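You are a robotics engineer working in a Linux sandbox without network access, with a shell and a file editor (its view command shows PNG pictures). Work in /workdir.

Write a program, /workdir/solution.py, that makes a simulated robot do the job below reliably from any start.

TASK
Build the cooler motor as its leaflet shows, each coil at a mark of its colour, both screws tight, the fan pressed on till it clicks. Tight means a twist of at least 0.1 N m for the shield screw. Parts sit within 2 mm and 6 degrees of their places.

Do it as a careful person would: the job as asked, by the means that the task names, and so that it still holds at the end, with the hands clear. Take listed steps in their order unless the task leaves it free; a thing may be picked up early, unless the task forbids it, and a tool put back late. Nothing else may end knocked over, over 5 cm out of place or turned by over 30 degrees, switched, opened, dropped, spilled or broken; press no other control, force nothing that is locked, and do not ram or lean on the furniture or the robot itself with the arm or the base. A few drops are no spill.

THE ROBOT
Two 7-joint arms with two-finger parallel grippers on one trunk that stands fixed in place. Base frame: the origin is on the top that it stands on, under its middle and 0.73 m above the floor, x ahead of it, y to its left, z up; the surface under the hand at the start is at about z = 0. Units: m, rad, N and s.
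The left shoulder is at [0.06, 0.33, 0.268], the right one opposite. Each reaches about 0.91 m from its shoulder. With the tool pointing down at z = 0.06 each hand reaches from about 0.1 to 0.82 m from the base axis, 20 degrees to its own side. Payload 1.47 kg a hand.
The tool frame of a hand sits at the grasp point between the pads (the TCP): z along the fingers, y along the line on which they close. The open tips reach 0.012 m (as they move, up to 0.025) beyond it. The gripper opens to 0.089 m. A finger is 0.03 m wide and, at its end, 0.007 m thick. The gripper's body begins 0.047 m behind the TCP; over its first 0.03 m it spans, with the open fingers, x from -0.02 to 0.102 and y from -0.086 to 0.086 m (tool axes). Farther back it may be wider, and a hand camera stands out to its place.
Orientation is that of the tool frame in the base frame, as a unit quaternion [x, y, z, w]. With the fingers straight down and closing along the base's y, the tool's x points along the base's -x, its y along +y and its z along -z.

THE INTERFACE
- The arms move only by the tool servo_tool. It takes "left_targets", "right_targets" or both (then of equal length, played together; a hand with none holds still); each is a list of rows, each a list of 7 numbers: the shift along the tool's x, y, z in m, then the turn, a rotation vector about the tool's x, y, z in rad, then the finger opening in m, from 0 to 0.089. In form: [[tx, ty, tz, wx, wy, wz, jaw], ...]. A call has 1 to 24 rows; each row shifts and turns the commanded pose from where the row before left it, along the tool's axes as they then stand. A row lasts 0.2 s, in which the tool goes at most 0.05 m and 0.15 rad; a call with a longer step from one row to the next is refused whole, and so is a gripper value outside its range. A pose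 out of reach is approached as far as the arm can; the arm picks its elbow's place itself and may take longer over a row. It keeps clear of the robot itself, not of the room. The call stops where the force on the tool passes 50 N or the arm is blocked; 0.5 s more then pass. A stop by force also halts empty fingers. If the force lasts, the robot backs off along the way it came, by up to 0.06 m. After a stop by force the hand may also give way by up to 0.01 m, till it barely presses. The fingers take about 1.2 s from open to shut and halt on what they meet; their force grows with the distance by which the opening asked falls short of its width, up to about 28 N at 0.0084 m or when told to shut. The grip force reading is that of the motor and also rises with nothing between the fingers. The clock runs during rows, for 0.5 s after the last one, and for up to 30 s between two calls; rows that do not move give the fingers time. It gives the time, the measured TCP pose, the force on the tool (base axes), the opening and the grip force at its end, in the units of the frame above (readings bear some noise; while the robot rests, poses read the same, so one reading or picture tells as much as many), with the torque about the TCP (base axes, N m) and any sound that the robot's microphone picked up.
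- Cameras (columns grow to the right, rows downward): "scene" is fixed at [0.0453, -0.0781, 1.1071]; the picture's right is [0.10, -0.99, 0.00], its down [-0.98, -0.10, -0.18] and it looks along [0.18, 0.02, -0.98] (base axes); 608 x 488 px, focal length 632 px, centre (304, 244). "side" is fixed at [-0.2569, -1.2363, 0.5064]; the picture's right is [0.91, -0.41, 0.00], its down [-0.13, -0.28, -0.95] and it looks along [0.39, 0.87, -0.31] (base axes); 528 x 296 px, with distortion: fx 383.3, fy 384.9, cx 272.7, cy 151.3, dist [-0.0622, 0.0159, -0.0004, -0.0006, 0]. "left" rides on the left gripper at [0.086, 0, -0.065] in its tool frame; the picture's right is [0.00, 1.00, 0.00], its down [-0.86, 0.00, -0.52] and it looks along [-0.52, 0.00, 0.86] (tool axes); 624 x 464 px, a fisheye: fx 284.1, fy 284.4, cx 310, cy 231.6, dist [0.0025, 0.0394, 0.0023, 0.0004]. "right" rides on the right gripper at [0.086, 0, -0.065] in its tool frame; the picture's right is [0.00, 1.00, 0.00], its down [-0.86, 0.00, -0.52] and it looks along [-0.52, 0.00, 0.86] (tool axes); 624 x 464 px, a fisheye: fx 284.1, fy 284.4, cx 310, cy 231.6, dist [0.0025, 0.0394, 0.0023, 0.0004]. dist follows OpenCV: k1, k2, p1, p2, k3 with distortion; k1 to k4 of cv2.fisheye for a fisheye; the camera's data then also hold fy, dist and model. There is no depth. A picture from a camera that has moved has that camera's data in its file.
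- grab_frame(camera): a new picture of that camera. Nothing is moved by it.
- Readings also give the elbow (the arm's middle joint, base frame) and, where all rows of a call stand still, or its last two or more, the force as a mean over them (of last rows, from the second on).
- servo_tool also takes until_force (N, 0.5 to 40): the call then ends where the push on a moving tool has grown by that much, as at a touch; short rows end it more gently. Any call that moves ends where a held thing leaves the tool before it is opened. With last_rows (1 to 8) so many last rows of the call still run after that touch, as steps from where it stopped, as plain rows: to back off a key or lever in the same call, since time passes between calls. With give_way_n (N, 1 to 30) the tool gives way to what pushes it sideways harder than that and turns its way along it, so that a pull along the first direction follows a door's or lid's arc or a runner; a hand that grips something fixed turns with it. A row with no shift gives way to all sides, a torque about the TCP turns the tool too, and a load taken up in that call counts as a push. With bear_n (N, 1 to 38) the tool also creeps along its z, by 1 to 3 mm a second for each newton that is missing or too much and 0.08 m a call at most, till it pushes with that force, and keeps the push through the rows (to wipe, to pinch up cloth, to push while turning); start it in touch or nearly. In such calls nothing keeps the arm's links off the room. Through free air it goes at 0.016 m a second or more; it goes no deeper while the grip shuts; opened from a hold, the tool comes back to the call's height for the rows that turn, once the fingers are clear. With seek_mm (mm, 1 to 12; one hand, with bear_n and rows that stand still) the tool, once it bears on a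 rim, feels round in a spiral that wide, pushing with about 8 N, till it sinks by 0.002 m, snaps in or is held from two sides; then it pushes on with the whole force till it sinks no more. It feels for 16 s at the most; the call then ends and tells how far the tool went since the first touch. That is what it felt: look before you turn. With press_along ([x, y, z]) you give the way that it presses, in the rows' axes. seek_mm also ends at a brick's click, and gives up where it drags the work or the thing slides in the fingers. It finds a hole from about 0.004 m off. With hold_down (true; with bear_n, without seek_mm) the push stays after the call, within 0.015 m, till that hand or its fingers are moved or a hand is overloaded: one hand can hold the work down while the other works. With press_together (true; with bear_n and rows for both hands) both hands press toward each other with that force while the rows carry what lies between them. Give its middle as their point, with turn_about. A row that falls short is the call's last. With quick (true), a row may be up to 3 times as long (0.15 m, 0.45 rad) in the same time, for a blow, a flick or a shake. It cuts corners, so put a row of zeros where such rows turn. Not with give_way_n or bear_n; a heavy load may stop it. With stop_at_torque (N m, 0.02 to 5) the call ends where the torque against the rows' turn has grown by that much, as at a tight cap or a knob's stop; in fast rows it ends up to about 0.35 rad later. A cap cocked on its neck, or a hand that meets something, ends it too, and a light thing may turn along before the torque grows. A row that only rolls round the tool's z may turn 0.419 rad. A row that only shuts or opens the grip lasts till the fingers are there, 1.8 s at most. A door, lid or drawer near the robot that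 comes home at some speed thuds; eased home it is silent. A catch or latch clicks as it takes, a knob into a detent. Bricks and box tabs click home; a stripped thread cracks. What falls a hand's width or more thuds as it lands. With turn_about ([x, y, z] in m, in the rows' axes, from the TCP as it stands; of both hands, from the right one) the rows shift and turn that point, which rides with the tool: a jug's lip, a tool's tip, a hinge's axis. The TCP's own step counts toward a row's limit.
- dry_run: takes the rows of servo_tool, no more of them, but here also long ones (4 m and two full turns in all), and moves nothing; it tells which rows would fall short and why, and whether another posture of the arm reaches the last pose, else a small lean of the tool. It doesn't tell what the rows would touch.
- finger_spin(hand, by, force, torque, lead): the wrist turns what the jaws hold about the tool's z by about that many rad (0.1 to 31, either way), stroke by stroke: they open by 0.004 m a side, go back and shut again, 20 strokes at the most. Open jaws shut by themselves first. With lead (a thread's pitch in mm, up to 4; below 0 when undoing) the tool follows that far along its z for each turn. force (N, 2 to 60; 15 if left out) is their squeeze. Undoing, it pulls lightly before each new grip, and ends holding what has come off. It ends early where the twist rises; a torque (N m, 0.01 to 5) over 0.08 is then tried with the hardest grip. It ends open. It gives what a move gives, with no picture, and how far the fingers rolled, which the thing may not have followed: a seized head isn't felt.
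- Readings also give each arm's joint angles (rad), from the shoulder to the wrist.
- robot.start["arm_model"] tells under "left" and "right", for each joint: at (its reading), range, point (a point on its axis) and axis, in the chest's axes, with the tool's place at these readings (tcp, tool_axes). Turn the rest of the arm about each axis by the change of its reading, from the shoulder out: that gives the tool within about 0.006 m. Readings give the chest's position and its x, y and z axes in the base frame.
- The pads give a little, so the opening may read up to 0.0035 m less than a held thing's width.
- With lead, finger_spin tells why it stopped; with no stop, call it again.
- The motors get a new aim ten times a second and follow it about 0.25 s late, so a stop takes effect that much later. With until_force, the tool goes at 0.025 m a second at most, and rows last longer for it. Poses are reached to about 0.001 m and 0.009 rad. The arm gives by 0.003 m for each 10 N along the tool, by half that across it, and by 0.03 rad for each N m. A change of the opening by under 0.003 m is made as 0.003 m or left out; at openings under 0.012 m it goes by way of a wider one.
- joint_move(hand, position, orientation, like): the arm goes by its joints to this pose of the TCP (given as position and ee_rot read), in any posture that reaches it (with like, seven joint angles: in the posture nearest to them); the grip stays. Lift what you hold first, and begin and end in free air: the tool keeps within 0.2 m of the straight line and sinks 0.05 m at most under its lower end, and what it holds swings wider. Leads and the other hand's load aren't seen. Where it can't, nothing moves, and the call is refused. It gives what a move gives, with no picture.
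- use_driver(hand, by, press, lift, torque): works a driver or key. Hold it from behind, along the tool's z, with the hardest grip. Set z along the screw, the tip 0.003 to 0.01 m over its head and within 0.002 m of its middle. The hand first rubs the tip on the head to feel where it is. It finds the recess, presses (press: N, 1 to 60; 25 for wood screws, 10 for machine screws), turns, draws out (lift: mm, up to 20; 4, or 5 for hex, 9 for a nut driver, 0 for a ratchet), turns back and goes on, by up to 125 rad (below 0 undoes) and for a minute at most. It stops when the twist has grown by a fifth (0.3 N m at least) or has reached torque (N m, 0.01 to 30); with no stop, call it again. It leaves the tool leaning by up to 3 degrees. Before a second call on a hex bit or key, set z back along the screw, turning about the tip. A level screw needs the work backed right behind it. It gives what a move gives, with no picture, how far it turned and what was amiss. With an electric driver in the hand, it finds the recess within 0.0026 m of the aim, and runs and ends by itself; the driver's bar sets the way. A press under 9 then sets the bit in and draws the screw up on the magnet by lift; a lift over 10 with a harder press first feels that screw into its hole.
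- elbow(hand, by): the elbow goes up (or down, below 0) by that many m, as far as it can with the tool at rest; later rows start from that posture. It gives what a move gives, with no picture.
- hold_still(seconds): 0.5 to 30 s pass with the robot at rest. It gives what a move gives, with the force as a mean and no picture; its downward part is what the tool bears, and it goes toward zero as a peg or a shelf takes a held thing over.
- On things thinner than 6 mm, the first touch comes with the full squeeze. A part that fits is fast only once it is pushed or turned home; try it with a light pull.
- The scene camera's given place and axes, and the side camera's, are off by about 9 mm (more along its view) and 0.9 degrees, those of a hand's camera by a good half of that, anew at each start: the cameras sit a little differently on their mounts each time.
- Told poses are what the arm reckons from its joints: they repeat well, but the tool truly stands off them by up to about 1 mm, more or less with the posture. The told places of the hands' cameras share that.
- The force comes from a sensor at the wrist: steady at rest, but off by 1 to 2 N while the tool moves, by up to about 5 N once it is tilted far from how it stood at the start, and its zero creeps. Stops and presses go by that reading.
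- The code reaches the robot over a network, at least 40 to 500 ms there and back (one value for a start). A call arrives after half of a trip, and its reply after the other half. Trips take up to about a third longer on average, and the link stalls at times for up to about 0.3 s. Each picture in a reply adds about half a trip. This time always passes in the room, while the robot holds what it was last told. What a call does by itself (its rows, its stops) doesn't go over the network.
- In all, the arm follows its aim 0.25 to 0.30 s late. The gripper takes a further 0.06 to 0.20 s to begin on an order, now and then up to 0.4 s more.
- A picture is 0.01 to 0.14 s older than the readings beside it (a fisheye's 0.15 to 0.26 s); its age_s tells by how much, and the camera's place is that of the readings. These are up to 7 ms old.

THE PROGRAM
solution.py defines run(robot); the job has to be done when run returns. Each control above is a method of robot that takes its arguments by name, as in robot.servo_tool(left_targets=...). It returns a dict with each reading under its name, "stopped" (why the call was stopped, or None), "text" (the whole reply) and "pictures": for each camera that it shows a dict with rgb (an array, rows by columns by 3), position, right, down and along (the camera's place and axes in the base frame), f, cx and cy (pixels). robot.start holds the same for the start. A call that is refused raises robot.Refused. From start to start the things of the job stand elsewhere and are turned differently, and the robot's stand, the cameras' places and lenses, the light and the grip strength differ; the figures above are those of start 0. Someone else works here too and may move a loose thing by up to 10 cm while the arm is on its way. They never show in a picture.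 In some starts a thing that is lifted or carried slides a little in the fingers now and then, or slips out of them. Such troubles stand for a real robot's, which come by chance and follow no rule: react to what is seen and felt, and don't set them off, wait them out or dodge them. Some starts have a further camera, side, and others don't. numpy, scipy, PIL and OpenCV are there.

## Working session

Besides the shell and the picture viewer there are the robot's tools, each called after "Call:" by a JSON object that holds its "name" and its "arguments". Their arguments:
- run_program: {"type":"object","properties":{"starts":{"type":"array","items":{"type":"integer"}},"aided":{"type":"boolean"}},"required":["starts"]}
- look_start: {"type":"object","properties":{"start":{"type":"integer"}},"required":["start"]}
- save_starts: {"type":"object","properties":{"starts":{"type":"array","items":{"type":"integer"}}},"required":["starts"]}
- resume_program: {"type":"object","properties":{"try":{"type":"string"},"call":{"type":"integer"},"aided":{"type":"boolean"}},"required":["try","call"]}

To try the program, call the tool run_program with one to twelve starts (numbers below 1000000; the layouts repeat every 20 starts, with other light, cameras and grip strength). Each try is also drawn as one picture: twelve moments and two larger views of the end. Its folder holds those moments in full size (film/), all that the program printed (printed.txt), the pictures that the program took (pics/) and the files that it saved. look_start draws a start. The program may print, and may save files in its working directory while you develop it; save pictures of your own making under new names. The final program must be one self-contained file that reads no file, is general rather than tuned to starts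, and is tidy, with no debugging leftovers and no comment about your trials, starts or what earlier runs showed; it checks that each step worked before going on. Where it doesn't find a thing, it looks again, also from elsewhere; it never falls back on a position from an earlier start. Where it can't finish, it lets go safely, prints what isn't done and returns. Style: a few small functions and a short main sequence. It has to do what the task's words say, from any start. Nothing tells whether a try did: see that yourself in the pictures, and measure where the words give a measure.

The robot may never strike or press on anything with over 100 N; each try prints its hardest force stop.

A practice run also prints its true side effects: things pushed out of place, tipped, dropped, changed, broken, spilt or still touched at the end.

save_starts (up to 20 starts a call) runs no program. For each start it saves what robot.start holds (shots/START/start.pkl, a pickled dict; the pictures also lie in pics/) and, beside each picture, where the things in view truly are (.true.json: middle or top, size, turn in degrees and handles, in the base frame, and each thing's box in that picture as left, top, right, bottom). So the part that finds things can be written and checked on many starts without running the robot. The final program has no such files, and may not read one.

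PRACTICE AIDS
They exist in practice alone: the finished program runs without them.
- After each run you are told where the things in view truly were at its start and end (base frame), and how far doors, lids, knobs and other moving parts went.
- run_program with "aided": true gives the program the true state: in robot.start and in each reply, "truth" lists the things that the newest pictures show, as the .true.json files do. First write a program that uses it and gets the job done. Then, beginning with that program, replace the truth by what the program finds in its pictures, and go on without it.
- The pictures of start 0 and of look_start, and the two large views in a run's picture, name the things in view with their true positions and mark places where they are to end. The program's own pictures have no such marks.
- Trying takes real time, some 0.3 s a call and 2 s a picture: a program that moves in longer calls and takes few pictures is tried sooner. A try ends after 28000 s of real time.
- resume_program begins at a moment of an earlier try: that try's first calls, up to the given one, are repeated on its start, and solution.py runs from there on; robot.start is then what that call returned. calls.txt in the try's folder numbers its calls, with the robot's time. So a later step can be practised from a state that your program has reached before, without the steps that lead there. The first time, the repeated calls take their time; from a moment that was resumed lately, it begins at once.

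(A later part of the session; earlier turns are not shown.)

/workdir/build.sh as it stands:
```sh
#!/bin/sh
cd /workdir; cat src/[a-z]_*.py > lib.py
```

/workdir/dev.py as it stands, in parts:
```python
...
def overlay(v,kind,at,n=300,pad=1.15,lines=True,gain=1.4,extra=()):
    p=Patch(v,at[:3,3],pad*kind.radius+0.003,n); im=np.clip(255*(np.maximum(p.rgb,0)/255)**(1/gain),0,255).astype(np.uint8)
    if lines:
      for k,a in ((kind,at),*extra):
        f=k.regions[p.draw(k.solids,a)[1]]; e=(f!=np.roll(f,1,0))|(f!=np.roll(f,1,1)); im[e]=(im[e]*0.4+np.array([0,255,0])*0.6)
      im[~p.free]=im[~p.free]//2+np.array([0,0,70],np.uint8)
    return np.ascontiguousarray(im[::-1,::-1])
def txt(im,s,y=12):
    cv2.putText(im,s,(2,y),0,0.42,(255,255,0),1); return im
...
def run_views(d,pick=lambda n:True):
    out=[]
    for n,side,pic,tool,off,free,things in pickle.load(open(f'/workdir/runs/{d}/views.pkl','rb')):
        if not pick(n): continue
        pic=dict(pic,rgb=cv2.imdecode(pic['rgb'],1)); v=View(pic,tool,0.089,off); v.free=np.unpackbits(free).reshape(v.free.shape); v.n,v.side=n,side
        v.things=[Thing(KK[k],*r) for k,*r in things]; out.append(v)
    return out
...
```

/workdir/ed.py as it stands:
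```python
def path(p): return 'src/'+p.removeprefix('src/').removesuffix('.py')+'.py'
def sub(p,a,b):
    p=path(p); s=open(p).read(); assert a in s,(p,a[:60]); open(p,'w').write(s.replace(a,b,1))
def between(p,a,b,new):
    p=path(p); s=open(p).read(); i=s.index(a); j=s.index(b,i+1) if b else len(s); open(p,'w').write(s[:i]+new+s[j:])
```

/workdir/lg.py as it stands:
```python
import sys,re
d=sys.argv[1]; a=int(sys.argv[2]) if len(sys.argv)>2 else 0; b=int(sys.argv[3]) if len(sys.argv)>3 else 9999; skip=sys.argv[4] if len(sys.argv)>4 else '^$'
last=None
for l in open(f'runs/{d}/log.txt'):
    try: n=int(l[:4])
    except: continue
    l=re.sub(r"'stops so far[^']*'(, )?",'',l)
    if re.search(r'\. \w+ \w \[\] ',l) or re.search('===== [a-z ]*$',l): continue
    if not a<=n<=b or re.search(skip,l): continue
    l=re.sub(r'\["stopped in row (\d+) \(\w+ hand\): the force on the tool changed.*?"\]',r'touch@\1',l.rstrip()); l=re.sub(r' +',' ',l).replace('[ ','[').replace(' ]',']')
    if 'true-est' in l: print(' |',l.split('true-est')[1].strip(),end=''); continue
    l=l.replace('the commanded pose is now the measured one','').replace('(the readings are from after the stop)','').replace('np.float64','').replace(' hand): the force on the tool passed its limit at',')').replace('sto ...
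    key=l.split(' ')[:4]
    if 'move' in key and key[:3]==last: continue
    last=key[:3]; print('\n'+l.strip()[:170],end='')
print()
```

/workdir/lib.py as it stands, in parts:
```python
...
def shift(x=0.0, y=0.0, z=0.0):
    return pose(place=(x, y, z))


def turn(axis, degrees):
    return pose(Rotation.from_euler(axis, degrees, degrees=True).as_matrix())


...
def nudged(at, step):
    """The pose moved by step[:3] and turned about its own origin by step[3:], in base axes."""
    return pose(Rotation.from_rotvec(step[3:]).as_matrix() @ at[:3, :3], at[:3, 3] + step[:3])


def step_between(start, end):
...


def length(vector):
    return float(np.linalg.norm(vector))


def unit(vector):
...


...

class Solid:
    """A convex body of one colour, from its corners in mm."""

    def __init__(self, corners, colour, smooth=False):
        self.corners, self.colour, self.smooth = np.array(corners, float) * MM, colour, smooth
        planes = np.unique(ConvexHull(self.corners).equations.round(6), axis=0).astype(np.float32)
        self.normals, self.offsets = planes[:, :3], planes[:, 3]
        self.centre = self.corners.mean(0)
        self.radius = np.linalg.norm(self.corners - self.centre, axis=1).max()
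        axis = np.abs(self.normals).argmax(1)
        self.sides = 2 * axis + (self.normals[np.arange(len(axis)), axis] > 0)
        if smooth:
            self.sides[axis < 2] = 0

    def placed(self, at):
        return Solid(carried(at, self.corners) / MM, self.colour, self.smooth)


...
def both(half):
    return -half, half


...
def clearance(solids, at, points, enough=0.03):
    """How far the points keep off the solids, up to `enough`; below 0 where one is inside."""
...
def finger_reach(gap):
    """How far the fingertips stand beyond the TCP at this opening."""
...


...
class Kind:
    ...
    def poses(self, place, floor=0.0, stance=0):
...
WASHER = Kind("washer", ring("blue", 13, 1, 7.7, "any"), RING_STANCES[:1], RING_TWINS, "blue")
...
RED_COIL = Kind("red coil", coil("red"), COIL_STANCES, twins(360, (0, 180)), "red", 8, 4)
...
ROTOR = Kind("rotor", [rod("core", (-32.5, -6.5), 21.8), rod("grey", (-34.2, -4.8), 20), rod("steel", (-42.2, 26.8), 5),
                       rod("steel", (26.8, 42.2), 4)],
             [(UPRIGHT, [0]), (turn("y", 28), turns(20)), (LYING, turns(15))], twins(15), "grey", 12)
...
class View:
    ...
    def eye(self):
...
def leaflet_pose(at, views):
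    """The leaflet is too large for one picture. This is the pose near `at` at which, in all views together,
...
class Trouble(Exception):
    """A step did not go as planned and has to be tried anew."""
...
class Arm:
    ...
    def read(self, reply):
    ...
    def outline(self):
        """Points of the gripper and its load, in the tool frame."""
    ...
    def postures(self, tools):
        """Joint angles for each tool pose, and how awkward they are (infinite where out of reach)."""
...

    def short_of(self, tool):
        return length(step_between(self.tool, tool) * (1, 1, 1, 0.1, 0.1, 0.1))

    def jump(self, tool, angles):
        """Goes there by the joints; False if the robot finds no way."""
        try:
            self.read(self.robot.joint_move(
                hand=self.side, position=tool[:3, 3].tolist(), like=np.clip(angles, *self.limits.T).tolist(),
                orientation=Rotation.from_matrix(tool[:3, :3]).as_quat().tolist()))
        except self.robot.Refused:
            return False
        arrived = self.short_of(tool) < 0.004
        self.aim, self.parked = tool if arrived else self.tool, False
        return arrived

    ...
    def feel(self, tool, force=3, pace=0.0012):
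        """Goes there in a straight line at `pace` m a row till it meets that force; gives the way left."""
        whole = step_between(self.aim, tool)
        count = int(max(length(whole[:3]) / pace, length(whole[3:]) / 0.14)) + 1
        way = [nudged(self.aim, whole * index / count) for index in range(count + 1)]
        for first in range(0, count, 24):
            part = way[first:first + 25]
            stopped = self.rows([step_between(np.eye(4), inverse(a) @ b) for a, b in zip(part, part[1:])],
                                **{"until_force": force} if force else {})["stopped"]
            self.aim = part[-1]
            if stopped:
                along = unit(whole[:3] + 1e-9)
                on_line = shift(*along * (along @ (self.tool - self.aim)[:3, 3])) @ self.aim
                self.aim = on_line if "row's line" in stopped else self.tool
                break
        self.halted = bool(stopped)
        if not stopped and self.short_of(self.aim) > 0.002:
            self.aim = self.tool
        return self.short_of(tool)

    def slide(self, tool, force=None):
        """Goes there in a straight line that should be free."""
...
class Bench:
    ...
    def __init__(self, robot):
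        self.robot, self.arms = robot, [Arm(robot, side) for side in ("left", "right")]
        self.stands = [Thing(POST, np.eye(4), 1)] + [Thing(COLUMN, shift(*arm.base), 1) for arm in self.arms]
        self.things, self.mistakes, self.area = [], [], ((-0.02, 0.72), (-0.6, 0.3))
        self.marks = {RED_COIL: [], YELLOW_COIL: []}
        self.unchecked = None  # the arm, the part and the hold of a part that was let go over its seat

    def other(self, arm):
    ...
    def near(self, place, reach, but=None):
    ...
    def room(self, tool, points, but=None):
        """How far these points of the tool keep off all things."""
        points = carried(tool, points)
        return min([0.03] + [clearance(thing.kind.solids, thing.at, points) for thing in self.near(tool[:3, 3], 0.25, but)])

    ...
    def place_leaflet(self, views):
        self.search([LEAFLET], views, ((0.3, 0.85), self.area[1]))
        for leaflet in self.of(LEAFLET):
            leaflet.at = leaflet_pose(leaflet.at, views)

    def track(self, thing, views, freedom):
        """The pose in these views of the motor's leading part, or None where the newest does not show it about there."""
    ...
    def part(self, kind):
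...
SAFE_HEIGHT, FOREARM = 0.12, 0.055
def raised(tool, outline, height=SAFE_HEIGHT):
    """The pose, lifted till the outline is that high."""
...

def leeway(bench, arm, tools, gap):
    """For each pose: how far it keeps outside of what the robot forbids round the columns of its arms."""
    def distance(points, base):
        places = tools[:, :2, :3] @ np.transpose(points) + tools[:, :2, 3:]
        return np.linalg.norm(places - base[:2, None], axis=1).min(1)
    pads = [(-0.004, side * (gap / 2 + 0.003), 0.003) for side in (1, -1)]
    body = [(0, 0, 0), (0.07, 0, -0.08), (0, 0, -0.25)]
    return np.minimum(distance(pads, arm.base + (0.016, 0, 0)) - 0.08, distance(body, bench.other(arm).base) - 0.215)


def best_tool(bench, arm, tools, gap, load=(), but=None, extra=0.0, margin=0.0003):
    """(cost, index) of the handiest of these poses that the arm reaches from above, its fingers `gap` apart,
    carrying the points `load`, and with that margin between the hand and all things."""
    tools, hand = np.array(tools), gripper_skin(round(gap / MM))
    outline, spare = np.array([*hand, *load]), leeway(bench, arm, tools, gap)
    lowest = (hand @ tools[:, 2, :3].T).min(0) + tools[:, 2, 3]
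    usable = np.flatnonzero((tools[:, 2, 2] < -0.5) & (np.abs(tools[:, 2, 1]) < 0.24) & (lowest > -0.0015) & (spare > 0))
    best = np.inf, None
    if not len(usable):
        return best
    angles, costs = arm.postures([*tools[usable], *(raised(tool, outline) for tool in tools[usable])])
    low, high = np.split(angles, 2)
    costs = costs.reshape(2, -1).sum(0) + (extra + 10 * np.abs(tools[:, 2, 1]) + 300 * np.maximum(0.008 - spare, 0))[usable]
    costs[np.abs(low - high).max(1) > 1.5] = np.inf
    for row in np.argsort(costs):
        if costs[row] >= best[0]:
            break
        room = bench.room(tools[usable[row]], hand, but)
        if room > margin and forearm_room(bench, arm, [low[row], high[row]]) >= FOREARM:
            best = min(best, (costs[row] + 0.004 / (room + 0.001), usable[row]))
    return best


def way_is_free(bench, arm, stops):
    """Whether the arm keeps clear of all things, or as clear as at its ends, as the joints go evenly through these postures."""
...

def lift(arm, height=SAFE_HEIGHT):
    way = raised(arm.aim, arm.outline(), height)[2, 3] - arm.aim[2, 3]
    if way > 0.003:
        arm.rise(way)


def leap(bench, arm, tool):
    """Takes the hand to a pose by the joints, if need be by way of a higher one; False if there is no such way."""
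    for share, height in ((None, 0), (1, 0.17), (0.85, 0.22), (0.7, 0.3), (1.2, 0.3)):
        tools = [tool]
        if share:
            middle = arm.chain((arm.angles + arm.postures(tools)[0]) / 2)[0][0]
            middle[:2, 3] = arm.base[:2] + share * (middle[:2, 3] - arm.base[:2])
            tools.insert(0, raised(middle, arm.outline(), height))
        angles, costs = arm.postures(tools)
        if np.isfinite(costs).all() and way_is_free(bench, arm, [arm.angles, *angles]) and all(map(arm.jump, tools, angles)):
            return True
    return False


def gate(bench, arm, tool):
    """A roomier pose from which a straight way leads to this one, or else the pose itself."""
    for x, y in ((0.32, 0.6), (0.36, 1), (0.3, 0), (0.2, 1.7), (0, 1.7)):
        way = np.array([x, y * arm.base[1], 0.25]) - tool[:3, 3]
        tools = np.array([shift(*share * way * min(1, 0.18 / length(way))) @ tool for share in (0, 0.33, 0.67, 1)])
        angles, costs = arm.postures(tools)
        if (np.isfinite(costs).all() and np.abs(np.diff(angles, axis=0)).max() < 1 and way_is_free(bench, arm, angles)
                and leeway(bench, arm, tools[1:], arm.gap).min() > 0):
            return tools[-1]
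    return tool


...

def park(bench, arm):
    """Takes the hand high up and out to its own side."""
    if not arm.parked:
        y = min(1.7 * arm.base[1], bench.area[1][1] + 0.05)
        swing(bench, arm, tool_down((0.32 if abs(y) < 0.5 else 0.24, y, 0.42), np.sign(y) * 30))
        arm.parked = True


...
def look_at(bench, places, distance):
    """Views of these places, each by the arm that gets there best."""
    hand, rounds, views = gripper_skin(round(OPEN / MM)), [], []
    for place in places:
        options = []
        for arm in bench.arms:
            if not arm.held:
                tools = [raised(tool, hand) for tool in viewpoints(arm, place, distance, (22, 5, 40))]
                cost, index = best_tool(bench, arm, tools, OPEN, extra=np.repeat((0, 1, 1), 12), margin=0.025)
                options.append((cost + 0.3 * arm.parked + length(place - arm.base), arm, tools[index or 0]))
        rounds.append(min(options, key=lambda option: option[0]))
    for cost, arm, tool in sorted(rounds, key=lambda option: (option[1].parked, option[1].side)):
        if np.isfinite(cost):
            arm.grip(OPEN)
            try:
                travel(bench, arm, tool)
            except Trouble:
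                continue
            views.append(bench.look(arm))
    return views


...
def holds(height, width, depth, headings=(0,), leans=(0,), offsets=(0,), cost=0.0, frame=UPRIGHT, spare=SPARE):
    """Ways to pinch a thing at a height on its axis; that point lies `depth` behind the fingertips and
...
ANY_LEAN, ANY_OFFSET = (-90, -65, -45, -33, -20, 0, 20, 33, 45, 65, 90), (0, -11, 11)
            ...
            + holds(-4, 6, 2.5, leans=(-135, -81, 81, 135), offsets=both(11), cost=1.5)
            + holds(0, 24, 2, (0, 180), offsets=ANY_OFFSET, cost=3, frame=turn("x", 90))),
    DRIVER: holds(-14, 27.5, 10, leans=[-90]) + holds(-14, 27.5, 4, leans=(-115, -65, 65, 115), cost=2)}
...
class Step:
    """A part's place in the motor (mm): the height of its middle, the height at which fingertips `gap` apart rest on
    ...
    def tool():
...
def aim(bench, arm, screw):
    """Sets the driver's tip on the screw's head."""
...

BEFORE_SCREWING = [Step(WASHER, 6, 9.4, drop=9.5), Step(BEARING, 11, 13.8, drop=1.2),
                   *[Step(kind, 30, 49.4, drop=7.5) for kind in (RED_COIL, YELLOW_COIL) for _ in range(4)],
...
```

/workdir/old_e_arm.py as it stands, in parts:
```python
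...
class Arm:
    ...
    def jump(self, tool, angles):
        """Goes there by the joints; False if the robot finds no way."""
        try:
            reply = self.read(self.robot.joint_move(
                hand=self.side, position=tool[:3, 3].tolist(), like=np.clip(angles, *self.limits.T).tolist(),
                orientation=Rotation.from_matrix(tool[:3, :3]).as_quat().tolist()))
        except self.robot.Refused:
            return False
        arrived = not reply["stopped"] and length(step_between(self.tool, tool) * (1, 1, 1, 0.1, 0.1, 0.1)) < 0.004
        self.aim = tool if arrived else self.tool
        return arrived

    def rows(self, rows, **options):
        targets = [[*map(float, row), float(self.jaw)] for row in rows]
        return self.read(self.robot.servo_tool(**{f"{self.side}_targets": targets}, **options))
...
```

```bash
cd /workdir; cat > e_1.py <<'E'
from ed import *
between('f_moves','def leeway(bench','def best_tool','''def leeway(bench, arm, tools, gap):
    """For each pose: how far it keeps outside of what the robot forbids round the columns of its arms."""
    body = [(0, 0, 0), (0.07, 0, -0.08), (0, 0, -0.25)]
    return np.minimum(arm.own_leeway(tools, gap), level_distance(tools, body, bench.other(arm).base) - 0.215)


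''')
sub('a_geometry','class Solid:','''def level_distance(poses, points, place):
    """For each pose: how near these points of it come to the plumb line through a place."""
    return np.linalg.norm(poses[:, :2, :3] @ np.transpose(points) + poses[:, :2, 3:] - place[:2, None], axis=1).min(1)


class Solid:''')
sub('d_arm','    def short_of(self, tool):','''    def own_leeway(self, tools, gap):
        """For each pose: how far the fingers keep outside of what the robot forbids round this arm's column."""
        tips = [(0, y, finger_reach(gap) - 0.007) for y in both(gap / 2 + 0.002)]
        knuckles = [(0, y, -0.029) for y in both(gap / 4 + 0.056)]
        return np.min([level_distance(tools, points, self.base + (x, 0, 0)) - radius
                       for points, radius in ((tips, 0.086), (knuckles, 0.066)) for x in (0.017, 0, -0.026)], axis=0)

    def short_of(self, tool):''')
between('d_arm','        try:\n            self.read(self.robot.joint_move(','        return arrived','''        try:
            reply = self.read(self.robot.joint_move(
                hand=self.side, position=tool[:3, 3].tolist(), like=np.clip(angles, *self.limits.T).tolist(),
                orientation=Rotation.from_matrix(tool[:3, :3]).as_quat().tolist()))
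        except self.robot.Refused:
            return False
        arrived = self.short_of(tool) < 0.004
        self.aim, self.parked = tool if arrived else self.tool, False
        if "force" in (reply["stopped"] or ""):
            raise Trouble(f"the {self.side} arm met something")
''')
sub('d_arm','            self.aim = part[-1]\n','            self.aim, self.parked = part[-1], False\n')
between('f_moves','def lift(arm','def leap(','''def lift(arm, height=SAFE_HEIGHT):
    """Raises the hand; close to its own column, which bulges, it draws back from that as well."""
    way = raised(arm.aim, arm.outline(), height)[2, 3] - arm.aim[2, 3]
    if way > 0.003:
        back = np.clip(0.02 - 5 * arm.own_leeway(arm.aim[None], arm.gap)[0], 0, 0.5 * way)
        arm.feel(shift(*back * unit((arm.aim[:3, 3] - arm.base)[:2]), way) @ arm.aim, force=None, pace=0.02)


''')
between('f_moves','def gate(','def park(','''def line_is_free(bench, arm, start, end):
    """Whether the tool can go evenly from the one pose to the other."""
    tools = np.array([nudged(start, step_between(start, end) * share) for share in np.linspace(0, 1, 5)])
    angles, costs = arm.postures(tools)
    return (np.isfinite(costs).all() and np.abs(np.diff(angles, axis=0)).max() < 1 and way_is_free(bench, arm, angles)
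            and leeway(bench, arm, tools[1:], arm.gap).min() > 0)


def gate(bench, arm, tool):
    """A roomier pose from which a straight way leads to this one, or else the pose itself."""
    ways = (np.array([x, y * arm.base[1], 0.25]) - tool[:3, 3] for x, y in ((0.32, 0.6), (0.36, 1), (0.3, 0), (0.2, 1.7), (0, 1.7)))
    gates = (shift(*way * 0.18 / max(length(way), 0.18)) @ tool for way in ways)
    return next((gate for gate in gates if line_is_free(bench, arm, tool, gate)), tool)


def swing(bench, arm, tool):
    """Lifts the hand and takes it to a pose in free air. Out of a tight spot, and into one, it goes in a straight line."""
    lift(arm)
    for height in (SAFE_HEIGHT, 0.25, None):
        if leap(bench, arm, tool):
            return
        if line_is_free(bench, arm, arm.aim, tool) or leap(bench, arm, gate(bench, arm, tool)):
            return arm.slide(tool)
        if height:
            lift(arm, height)
            arm.feel(gate(bench, arm, arm.aim), force=None, pace=0.025)
    raise Trouble(f"the {arm.side} arm finds no way")


''')
sub('e_bench','        self.marks = {RED_COIL','        self.wall = 0.68  # how far ahead the hands may go\n        self.marks = {RED_COIL')
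sub('e_bench','''        return min([0.03] + [clearance(thing.kind.solids, thing.at, points) for thing in self.near(tool[:3, 3], 0.25, but)])''','''        return min([0.03, self.wall - points[:, 0].max()]
                   + [clearance(thing.kind.solids, thing.at, points) for thing in self.near(tool[:3, 3], 0.25, but)])''')
sub('e_bench','''            leaflet.at = leaflet_pose(leaflet.at, views)
''','''            leaflet.at = leaflet_pose(leaflet.at, views)
            self.wall = leaflet.place[0] + 0.1  # it stands with its back to the wall
''')
sub('f_moves','''    for place in places:
        options = []''','''    for place in {tuple(np.clip(place[:2], *np.transpose(bench.area))): 0 for place in places}:
        place, options = np.array([*place, 0]), []''')
sub('g_handling','holds(0, 24, 2, (0, 180), offsets=ANY_OFFSET, cost=3, frame=turn("x", 90))','holds(0, 24, 2, (0, 180), (-40, -20, 0, 20, 40), ANY_OFFSET, cost=3, frame=turn("x", 90))')
sub('z_main','Step(WASHER, 6, 9.4, drop=9.5)','Step(WASHER, 6, 9.4, drop=10.3)')
E
python e_1.py; sed -i 's/B.area=st\[.area.\]; B.marks={K\[n\]/B.area=st["area"]; B.wall=next(t.place[0] for t in B.things if t.kind is LEAFLET)+0.1; B.marks={K[n]/' xdev.py; sed -i 's/B.area=st\[.area.\]; B.marks={KK/B.area=st["area"]; B.wall=next(t.place[0] for t in B.things if t.kind is LEAFLET)+0.1; B.marks={KK/' dev.py; ./build.sh; python lint.py lib.py; grep -n "B.wall" xdev.py dev.py | wc -l; cat t21.py t22.py | cut -c1-220
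```

```text
unused: []
unused methods: []
2
from dev import *
import lib,sys
lib.note=lambda *a: None
import os
FLIP=int(os.environ.get('FLIP',180))
def truth_bench(n):
    B=Bench(Fake(n)); T=all_truth(n); w=next(t for t in T if 'washer' in t['name']); H=np.array([w['centre'][0]+.115,w['centre'][1]+.182,0])
    B.things=[Thing(HOUSING,shift(*H)@shift(z=.021),1,True),Thing(LEAFLET,shift(*H)@shift(.274,0,.132),1),Thing(BLOCK,shift(*H)@shift(.09,-.24,.0075),1),Thing(RAIL,shift(*H)@shift(-.115,-.245,.004),1)]
    for t in T:
        k=kind_of(t)
        if k in (HOUSING,LEAFLET): continue
        at=true_pose(t)
        if k is SCREW: at=k.resting(shift(*t['centre'])@turn('z',t['yaw']+FLIP)@k.stances[0][0])
        if k is ROTOR and t['tilt']>10: at=k.resting(shift(*t['centre'])@turn('z',t['yaw'])@turn('y',t['tilt']))
        B.things.append(Thing(k,at,1))
    B.marks={RED_COIL:[0,90,180,270],YELLOW_COIL:[45,135,225,315]}
    for a in B.arms: B.look(a,B.robot.start)
    return B,H
if __name__=='__main__':
  for n in range(int(sys.argv[1]),int(sys.argv[2])):
    B,H=truth_bench(n); out=[]; t0=time.time()
    for st in BEFORE_SCREWING+AFTER_SCREWING:
        th=next((t for t in B.of(st.kind) if not t.fitted),None)
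        if not th: out.append(st.kind.name[:3]+':-'); continue
        seats=st.seats(B); goals=[shift(z=st.drop*MM)@B.motor@s for s in seats]; log=[]; lib.note=lambda *a: log.append(a)
        mv=best_move(B,th,th.at,dict.fromkeys(B.arms,goals),HOLDS[st.kind])
        if mv:
            c,at=handiest(B,mv[0],th,goals,mv[1]); th.at=shift(z=-st.drop*MM)@at
            out.append(f"{st.kind.name[:3]}:{mv[0].side[0]}{log[0][2]}"+(f"/{mv[1].cost:.0f}" if mv[1].cost else ''))
        else:
            out.append(f"{st.kind.name[:3]}:NONE{th.place[:2].round(2).tolist()}"); th.at=B.motor@seats[0]
        th.fitted=True
    print(n,H[:2].round(2),round(time.time()-t0),' '.join(out),flush=True)
from t21 import *
def fpick(B,th,arm,hold,twin):
    th.at=twin; arm.held=th; arm.grasp=inverse(hold.tool); arm.gap=hold.width-.0005
    tool=twin@hold.tool; out.append(f'<{arm.side[0]} c{hold.cost:.0f} tilt{np.degrees(np.arccos(min(1,-tool[2,2]))):.0f} room{B.room(tool,gripper_skin(round(hold.opening*1e3)),th)*1e3:.0f}')
def flay(B,arm,at):
    arm.held.at=at; arm.held=None; out.append(f'{at[:2,3].round(2).tolist()} z{at[2,2]:.1f}>')
lib.pick=fpick; lib.lay_down=flay
for n in range(int(sys.argv[1]),int(sys.argv[2])):
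    B,H=truth_bench(n); res=[]; t0=time.time()
    for st in BEFORE_SCREWING+AFTER_SCREWING:
        th=next((t for t in B.of(st.kind) if not t.fitted),None)
        if not th: continue
        seats=st.seats(B); goals=[shift(z=st.drop*MM)@B.motor@s for s in seats]; out=[]; p0=[t.place[:2].round(2).tolist() for t in B.of(st.kind) if not t.fitted][0]
        try:
            arm=fetch(B,st.kind,dict.fromkeys(B.arms,goals)); th=arm.held; at=where_to(B,arm,goals); arm.held=None
            th.at=shift(z=-st.drop*MM)@at
        except Trouble as e:
            out.append(str(e)); th.at=B.motor@seats[0]; th.score=1
        th.fitted=True
        if len(out)>1 or '<' not in out[0]: res.append(f'{st.kind.name} {p0} '+' '.join(out))
    print(n,round(time.time()-t0),' | '.join(res),flush=True)
```

```bash
cd /workdir; python - <<'E'
from ed import *
sub('f_moves','''    for place in {tuple(np.clip(place[:2], *np.transpose(bench.area))): 0 for place in places}:
        place, options = np.array([*place, 0]), []''','''    for x, y in dict.fromkeys(tuple(np.clip(place[:2], *np.transpose(bench.area))) for place in places):
        place, options = np.array([x, y, 0]), []''')
E
./build.sh; sed -i 's/    B.marks={RED_COIL:\[0,90/    B.wall=H[0]+.374; B.marks={RED_COIL:[0,90/' t21.py; export OMP_NUM_THREADS=1 OPENBLAS_NUM_THREADS=1; (timeout 560 python t22.py 0 10 > o1.txt 2>&1 & timeout 560 python t22.py 10 20 > o2.txt 2>&1; wait); cat o1.txt o2.txt | cut -c1-420
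```

```text
0 42 red coil [0.09, 0.01] <l c1 tilt20 room11 [0.24, -0.03] z1.0> <r c0 tilt0 room30 | red coil [0.16, 0.18] <l c1 tilt20 room15 [0.24, -0.03] z1.0> <l c0 tilt0 room30 | red coil [0.16, 0.23] <l c3 tilt33 room13 [0.24, -0.03] z1.0> <r c0 tilt0 room30 | yellow coil [0.22, 0.18] <r c0 tilt0 room30 [0.3, 0.03] z1.0> <l c0 tilt0 room30
1 25 slinger [0.09, -0.42] <r c4 tilt35 room28 [0.36, -0.03] z1.0> <r c0 tilt0 room30
2 40 red coil [0.1, 0.01] <l c2 tilt20 room15 [0.3, -0.09] z1.0> <r c0 tilt0 room30 | red coil [0.14, 0.13] <l c1 tilt20 room30 [0.3, -0.09] z1.0> <l c0 tilt0 room28 | red coil [0.2, 0.36] <l c2 tilt33 room30 [0.3, -0.09] z1.0> <l c0 tilt0 room26
3 42 red coil [0.14, 0.23] <l c3 tilt33 room30 [0.36, -0.03] z1.0> <r c0 tilt0 room21 | red coil [0.23, 0.25] <l c1 tilt20 room10 [0.36, -0.03] z1.0> <l c0 tilt0 room27 | red coil [0.16, 0.48] <l c1 tilt20 room30 [0.36, -0.03] z1.0> <r c0 tilt0 room27
4 29 red coil [0.11, 0.14] <l c1 tilt20 room26 [0.24, 0.03] z1.0> <r c0 tilt0 room27 | red coil [0.18, 0.21] <l c1 tilt20 room30 [0.24, 0.03] z1.0> <l c0 tilt0 room29
5 30 red coil [0.2, 0.29] <l c1 tilt20 room17 [0.3, 0.03] z1.0> <r c0 tilt0 room30 | slinger [0.1, -0.26] <r c4 tilt35 room16 [0.36, 0.03] z1.0> <r c0 tilt0 room18
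6 38 red coil [0.13, -0.17] <r c1 tilt20 room27 [0.36, 0.09] z1.0> <r c0 tilt0 room30 | red coil [0.1, 0.17] <l c2 tilt20 room12 [0.36, 0.09] z1.0> <r c0 tilt0 room30 | spacer [0.12, -0.41] <r c4 tilt35 room20 [0.36, 0.03] z1.0> <l c0 tilt0 room19
7 54 red coil [0.14, 0.25] <l c2 tilt33 room17 [0.3, 0.09] z1.0> <r c0 tilt0 room15 | red coil [0.22, 0.26] <l c1 tilt20 room15 [0.3, 0.09] z1.0> <r c0 tilt0 room15 | red coil [0.18, 0.33] <l c2 tilt33 room8 [0.3, 0.09] z1.0> <l c0 tilt0 room15 | screw [0.59, -0.23] <r c5 tilt54 room13 [0.3, -0.09] z0.2> <r c3 tilt50 room7
8 71 red coil [0.06, 0.16] <l c1 tilt20 room19 [0.42, -0.03] z1.0> <l c0 tilt0 room30 | red coil [0.11, 0.24] <r c1 tilt0 room30 [0.42, -0.03] z1.0> <l c2 tilt33 room23 [0.42, 0.03] z1.0> <r c0 tilt0 room22 | red coil [0.0, 0.22] <l c2 tilt33 room30 [0.42, 0.03] z1.0> <r c0 tilt0 room24 | yellow coil [0.15, 0.29] <l c3 tilt33 room20 [0.42, -0.03] z1.0> <l c0 tilt0 room13 | screw [0.46, -0.26] <r c2 tilt0 room17 [0.42
9 77 red coil [0.14, 0.2] <l c2 tilt33 room14 [0.36, -0.03] z1.0> <l c0 tilt0 room24 | red coil [0.15, 0.36] <l c3 tilt33 room6 [0.36, -0.03] z1.0> <l c0 tilt0 room24 | yellow coil [0.19, 0.22] <l c1 tilt20 room21 [0.36, -0.03] z1.0> <l c0 tilt0 room27 | yellow coil [0.26, 0.3] <l c2 tilt20 room22 [0.36, -0.03] z1.0> <l c0 tilt0 room21 | yellow coil [0.23, 0.37] <l c1 tilt20 room30 [0.36, -0.03] z1.0> <r c0 tilt0 roo
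10 36 red coil [0.1, 0.21] <l c2 tilt33 room30 [0.3, 0.09] z1.0> <r c0 tilt0 room15 | red coil [0.24, 0.26] <l c1 tilt20 room11 [0.3, 0.09] z1.0> <r c0 tilt0 room15 | red coil [0.26, 0.4] <l c1 tilt20 room20 [0.3, 0.09] z1.0> <l c0 tilt0 room15 | yellow coil [0.22, 0.19] <l c1 tilt20 room30 [0.3, 0.09] z1.0> <r c0 tilt0 room15
11 28 red coil [0.14, 0.19] <l c1 tilt20 room18 [0.3, 0.09] z1.0> <r c0 tilt0 room15 | red coil [0.14, 0.25] <l c3 tilt33 room19 [0.3, 0.09] z1.0> <r c0 tilt0 room15 | red coil [0.25, 0.35] <l c1 tilt20 room14 [0.3, 0.09] z1.0> <l c0 tilt0 room15
12 40 red coil [0.22, 0.23] <l c1 tilt20 room19 [0.24, -0.03] z1.0> <l c0 tilt0 room20 | red coil [0.2, 0.29] <l c2 tilt33 room28 [0.24, -0.03] z1.0> <r c0 tilt0 room20 | screw [0.38, -0.23] <r c2 tilt0 room16 [0.36, 0.03] z0.2> <l c3 tilt50 room30 | slinger [0.14, -0.38] <r c4 tilt35 room2 [0.36, 0.03] z1.0> <r c0 tilt0 room18
13 27 red coil [0.17, -0.19] <r c1 tilt20 room8 [0.36, -0.03] z1.0> <l c0 tilt0 room30 | red coil [0.06, -0.1] <l c1 tilt20 room23 [0.36, -0.03] z1.0> <r c0 tilt0 room30
14 39 red coil [0.17, 0.16] <l c2 tilt20 room14 [0.42, 0.03] z1.0> <l c0 tilt0 room13 | red coil [0.18, 0.21] <l c1 tilt20 room17 [0.42, 0.03] z1.0> <l c0 tilt0 room13 | red coil [0.24, 0.23] <l c1 tilt20 room19 [0.42, 0.03] z1.0> <l c0 tilt0 room30 | yellow coil [0.2, 0.29] <l c2 tilt20 room16 [0.42, 0.03] z1.0> <l c0 tilt0 room13 | yellow coil [0.26, 0.32] <l c2 tilt20 room30 [0.42, 0.03] z1.0> <r c0 tilt0 room30
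15 35 red coil [0.08, 0.07] <r c2 tilt20 room9 [0.3, 0.09] z1.0> <l c0 tilt0 room13 | red coil [0.14, 0.24] <l c3 tilt33 room14 [0.3, 0.09] z1.0> <r c0 tilt0 room12 | screw [0.48, -0.17] <l c2 tilt0 room17 [0.36, 0.03] z0.2> <r c3 tilt50 room28
16 35 red coil [0.18, 0.33] <l c3 tilt33 room29 [0.3, 0.03] z1.0> <l c0 tilt0 room30 | yellow coil [0.16, 0.26] <l c3 tilt33 room30 [0.3, 0.03] z1.0> <l c0 tilt0 room30 | screw [0.32, -0.24] <l c2 tilt0 room30 [0.36, 0.03] z0.2> <r c3 tilt50 room28
17 56 red coil [0.19, 0.19] <l c2 tilt20 room9 [0.3, -0.09] z1.0> <r c0 tilt0 room30 | red coil [0.19, 0.25] <l c2 tilt33 room22 [0.3, -0.09] z1.0> <l c0 tilt0 room26 | red coil [0.19, 0.36] <l c2 tilt33 room30 [0.3, -0.09] z1.0> <l c0 tilt0 room26 | screw [0.48, -0.12] <l c2 tilt0 room9 [0.3, 0.09] z0.2> <r c3 tilt50 room21
18 45 red coil [0.2, 0.19] <l c1 tilt20 room30 [0.36, 0.03] z1.0> <r c0 tilt0 room16 | red coil [0.25, 0.35] <l c2 tilt20 room30 [0.36, 0.03] z1.0> <r c0 tilt0 room16 | spacer [0.11, -0.26] <l c0 tilt0 room30 [0.36, 0.09] z1.0> <r c4 tilt35 room16 [0.24, -0.03] z1.0> <l c0 tilt0 room30
19 46 red coil [0.17, 0.24] <l c1 tilt20 room4 [0.42, -0.09] z1.0> <l c0 tilt0 room29 | red coil [0.25, 0.23] <l c2 tilt20 room27 [0.42, -0.09] z1.0> <r c0 tilt0 room29 | red coil [0.16, 0.19] <l c1 tilt20 room30 [0.42, -0.09] z1.0> <r c0 tilt0 room29 | yellow coil [0.2, 0.33] <l c2 tilt33 room30 [0.3, 0.09] z1.0> <r c0 tilt0 room15 | screw [0.29, -0.13] <l c2 tilt0 room10 [0.3, 0.09] z0.2> <r c3 tilt50 room21
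```

```bash
cd /workdir; python lg.py 034_start56 330 480 'move|held|track' | cut -c1-250 | head -50
```

```text
330 confirm yellow coil 0.46 [-2. 1.4 0. -0. -0. 1.7] | [1.8 0.2 0.] yaw 157.0 158 tilt 0
333 confirm yellow coil 0.45 [0.2 0.3 -0. -0. -0. 0.1] | [1.6 -0.1 0.] yaw 157.0 158 tilt 0
336 gap 26.6 26.000000000000004 | [-0.5 -0.7 -0.6] yaw 60.0 59 tilt 0
342 . servo_tool l touch@11 [1.7 -1.2 -0.7]
347 confirm yellow coil 0.59 [-2.2 -1.5 0. -0. 0. -0.2] | [2.2 0.5 -0.] yaw 61.0 60 tilt 0
350 confirm yellow coil 0.49 [0.8 1.1 0. 0. 0. 0.1] | [1.4 -0.6 -0.] yaw 61.0 60 tilt 0
353 gap 16.3 16.8 | [-0.9 -1.3 0.2] yaw -46.0 -47 tilt 0 | [-0.8 -0.6 0.7] yaw -46.0 -47 tilt 1
362 . servo_tool l touch@24 [1.8 0.2 -0.4]
362 left 10.2 [0.9 0.6]
363 . servo_tool l touch@5 [2.1 0.4 -0.8]
363 left 7.7 [0.9 0.4]
364 . servo_tool l touch@9 [1.9 0.1 1.]
364 left 0.1 [0.8 -0.1]
370 . servo_tool l touch@12 [0.6 0.4 0.7]
370 proud 0.5
371 ===== job 11 t 793.4 real 1833 cpu 247
376 confirm rotor 0.52 [11.7 2.1 17.8 2.4 62.3 -4.] | [-7.9 -0.3 -17.6] yaw -91.0 0 tilt 90
376 !! the rotor lies otherwise than it seemed; trying again
379 confirm rotor 0.4 [-9.1 0.7 -17.8 -2.4 -64.8 3.] | [1.3 -1. 0.2] yaw -91.0 136 tilt 90
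379 !! the rotor lies otherwise than it seemed; trying again
382 confirm rotor 0.66 [-0.9 -2.1 -0. 2.4 1.3 1.] | [2.2 1.1 0.2] yaw -91.0 156 tilt 90 | [2.2 1.1 0.2] yaw -91.0 156 tilt 90
385 !! the rotor is not where it was; trying again
395 rotor grey 4 [(0.35, -0.4, 0.32)]
398 confirm rotor 0.32 [9.5 4.5 17.8 -5.7 61.8 4.2] | [-7.7 -2.8 -17.6] yaw -91.0 9 tilt 90
398 !! the rotor lies otherwise than it seemed; trying again
401 confirm rotor 0.4 [14.7 -6. -0. 10.4 50.6 -0.3] | [-22.4 3.3 -17.6] yaw -91.0 -24 tilt 90
401 !! the rotor lies otherwise than it seemed; trying again
403 confirm rotor 0.4 [-13.7 -0.1 0. -3.6 -47.1 -9.] | [-8.7 3.4 -17.6] yaw -91.0 -33 tilt 90
403 !! the rotor lies otherwise than it seemed; trying again
405 confirm rotor 0.44 [-11.6 4.5 -17.8 -6.8 -61.4 -6.1] | [2.9 -1.1 0.2] yaw -91.0 77 tilt 90
405 !! the rotor lies otherwise than it seemed; trying again
408 confirm rotor 0.36 [0.9 0.7 -0. 2.5 -5.3 -0.3] | [2. -1.8 0.2] yaw -91.0 81 tilt 90
411 confirm rotor 0.52 [-0.2 -0.2 0. -1.8 5.2 -0.2] | [2.2 -1.7 0.2] yaw -91.0 100 tilt 90
414 gap 44.0 44.0 | [0.2 -0.7 0.3] yaw 118.0 138 tilt 93
420 . servo_tool r touch@14 [-0.3 -0.3 -2.8]
426 confirm rotor 0.41 [-1.2 1.5 -0. -0.9 2.3 -2.6] | [0.2 -2.5 0.2] yaw 119.0 19 tilt 90
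429 confirm rotor 0.43 [-9.9 -3.1 17.8 34.4 -54.9 18.2] | [10.1 0.7 -17.6] yaw 119.0 -138 tilt 90
429 !! the rotor lies otherwise than it seemed
431 !! Not done: rotor, spacer, bearing, shield, screw, screw, tightening the screws, slinger, fan
```

```bash
cd /workdir; python lg.py 034_start46 235 400 'move|held|track' | cut -c1-250 | head -50; ls runs/034_start46 runs/034_start56 | grep snap
```

```text
236 gap 16.3 16.8 | [0.1 -0.4 -0.6] yaw -90.0 -90 tilt 0 | [-0.2 0.3 1.1] yaw -90.0 -90 tilt 0
246 left -3.4 [0.3 -0.2]
252 . servo_tool l touch@14 [0.3 -0.7 0.6]
252 proud -0.4
253 ===== job 6 t 637.5 real 1390 cpu 185
257 confirm red coil 0.42 [0.9 -1.9 -0. -0. 0. -8.4] | [-1.6 2. 10.4] yaw -85.0 -86 tilt 34
260 confirm red coil 0.37 [-1.5 -0.3 0. 0. 0. 2.5] | [-0.1 2.3 10.4] yaw -85.0 -84 tilt 34
262 . servo_tool l touch@3 [0.7 0.1 0.3]
262 !! the fingers met something at the red coil; trying again
267 confirm red coil 0.51 [-0.3 0.2 -0. -0. -0. 5.7] | [0.2 1.1 10.4] yaw -85.0 -78 tilt 35
270 confirm red coil 0.44 [-2.8 2.5 8.4 -9.4 89.2 -9.] | [3. -1.4 2.] yaw -85.0 -77 tilt 35
270 !! the red coil lies otherwise than it seemed; trying again
275 confirm red coil 0.44 [5.3 -2.4 -8.4 2.8 -89.5 2.4] | [-2.3 1. 10.4] yaw -85.0 -87 tilt 35
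275 !! the red coil lies otherwise than it seemed; trying again
278 confirm red coil 0.45 [-1.9 -0.1 -0. -0. -0. 8.1] | [-0.4 1.1 10.4] yaw -85.0 -79 tilt 35
281 confirm red coil 0.46 [-3.4 2.3 8.4 -8.7 89.2 -9.2] | [3. -1.2 2.] yaw -85.0 -77 tilt 35
281 !! the red coil lies otherwise than it seemed; trying again
285 confirm red coil 0.44 [4.9 -2.2 -8.4 2.9 -89.5 3.3] | [-1.9 0.9 10.4] yaw -85.0 -86 tilt 35
285 !! the red coil lies otherwise than it seemed; trying again
288 confirm red coil 0.48 [-1.6 -0. -0. -0. -0. 7.9] | [-0.4 1. 10.4] yaw -85.0 -78 tilt 35
291 confirm red coil 0.46 [0.4 -0.1 0. 0. -0. -1.] | [-0.8 1.1 10.4] yaw -85.0 -79 tilt 35
294 gap 27.0 26.000000000000004 | [0.5 -2.9 9.9] yaw 60.0 60 tilt 43
300 . servo_tool r touch@13 [0.1 0.6 -0.1]
305 confirm red coil 0.67 [-10.4 5.3 -0. 0. -0. 7.8] | [0.4 -0.3 0.4] yaw 68.0 68 tilt 90
308 confirm red coil 0.67 [0.2 -0.1 -0. 0. -0. 0.6] | [0.2 -0.2 0.4] yaw 68.0 68 tilt 90
310 . servo_tool r touch@13 [0.1 0.9 -1.]
310 !! the fingers met something at the red coil; trying again
313 confirm red coil 0.64 [1.7 4.4 0. -0. 0. -0.6] | [0.6 -0.7 0.4] yaw 68.0 68 tilt 90
316 confirm red coil 0.65 [0. 0. -0. 0. -0. -0.3] | [0.5 -0.7 0.4] yaw 68.0 68 tilt 90
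318 . servo_tool r touch@12 [0.3 0.9 -0.9]
318 !! the fingers met something at the red coil; trying again
321 confirm red coil 0.65 [0.6 1.8 0. -0. 0. 0.] | [0.9 -0.5 0.4] yaw 68.0 68 tilt 90
324 confirm red coil 0.68 [0.4 0. -0. -0. -0. 0.1] | [0.6 -0.6 0.4] yaw 68.0 68 tilt 90
326 . servo_tool r touch@12 [0.4 1. -0.9]
326 !! the fingers met something at the red coil
328 !! Not done: red coil, yellow coil, yellow coil, yellow coil, yellow coil, rotor, spacer, bearing, shield, screw, screw, tightening the screws, slinger, fan
snap0.jpg
snap0.jpg
snap1.jpg
```

```bash
cd /workdir; cat > t78.py <<'E'
from dev import *
rows=[]
for d,kind,ns in (('034_start56',ROTOR,(376,379,382,398,401,408,411,429)),('034_start46',RED_COIL,(257,260,270,291,305,308,316,324))):
    vs=run_views(d,lambda n:n>=ns[0]); r1=[];r2=[]
    for n in ns:
        i=next(i for i,v in enumerate(vs) if v.n==n); v=vs[i]; nxt=vs[min(i+1,len(vs)-1)]
        th=min((t for t in nxt.things if t.kind is kind and not t.fitted),key=lambda t:length(t.place[:2]-v.eye[:2]) if kind is ROTOR else length(t.place[:2]-((0.354,0.104) if n<300 else (0.33,0.05))))
        r1.append(txt(overlay(v,kind,th.at,220,1.5,lines=False),str(n))); r2.append(overlay(v,kind,th.at,220,1.5))
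    rows+=[np.hstack(r1),np.hstack(r2)]
cv2.imwrite('v/a.jpg',np.vstack(rows)[...,::-1])
E
python t78.py
```

```text
(no output)
```

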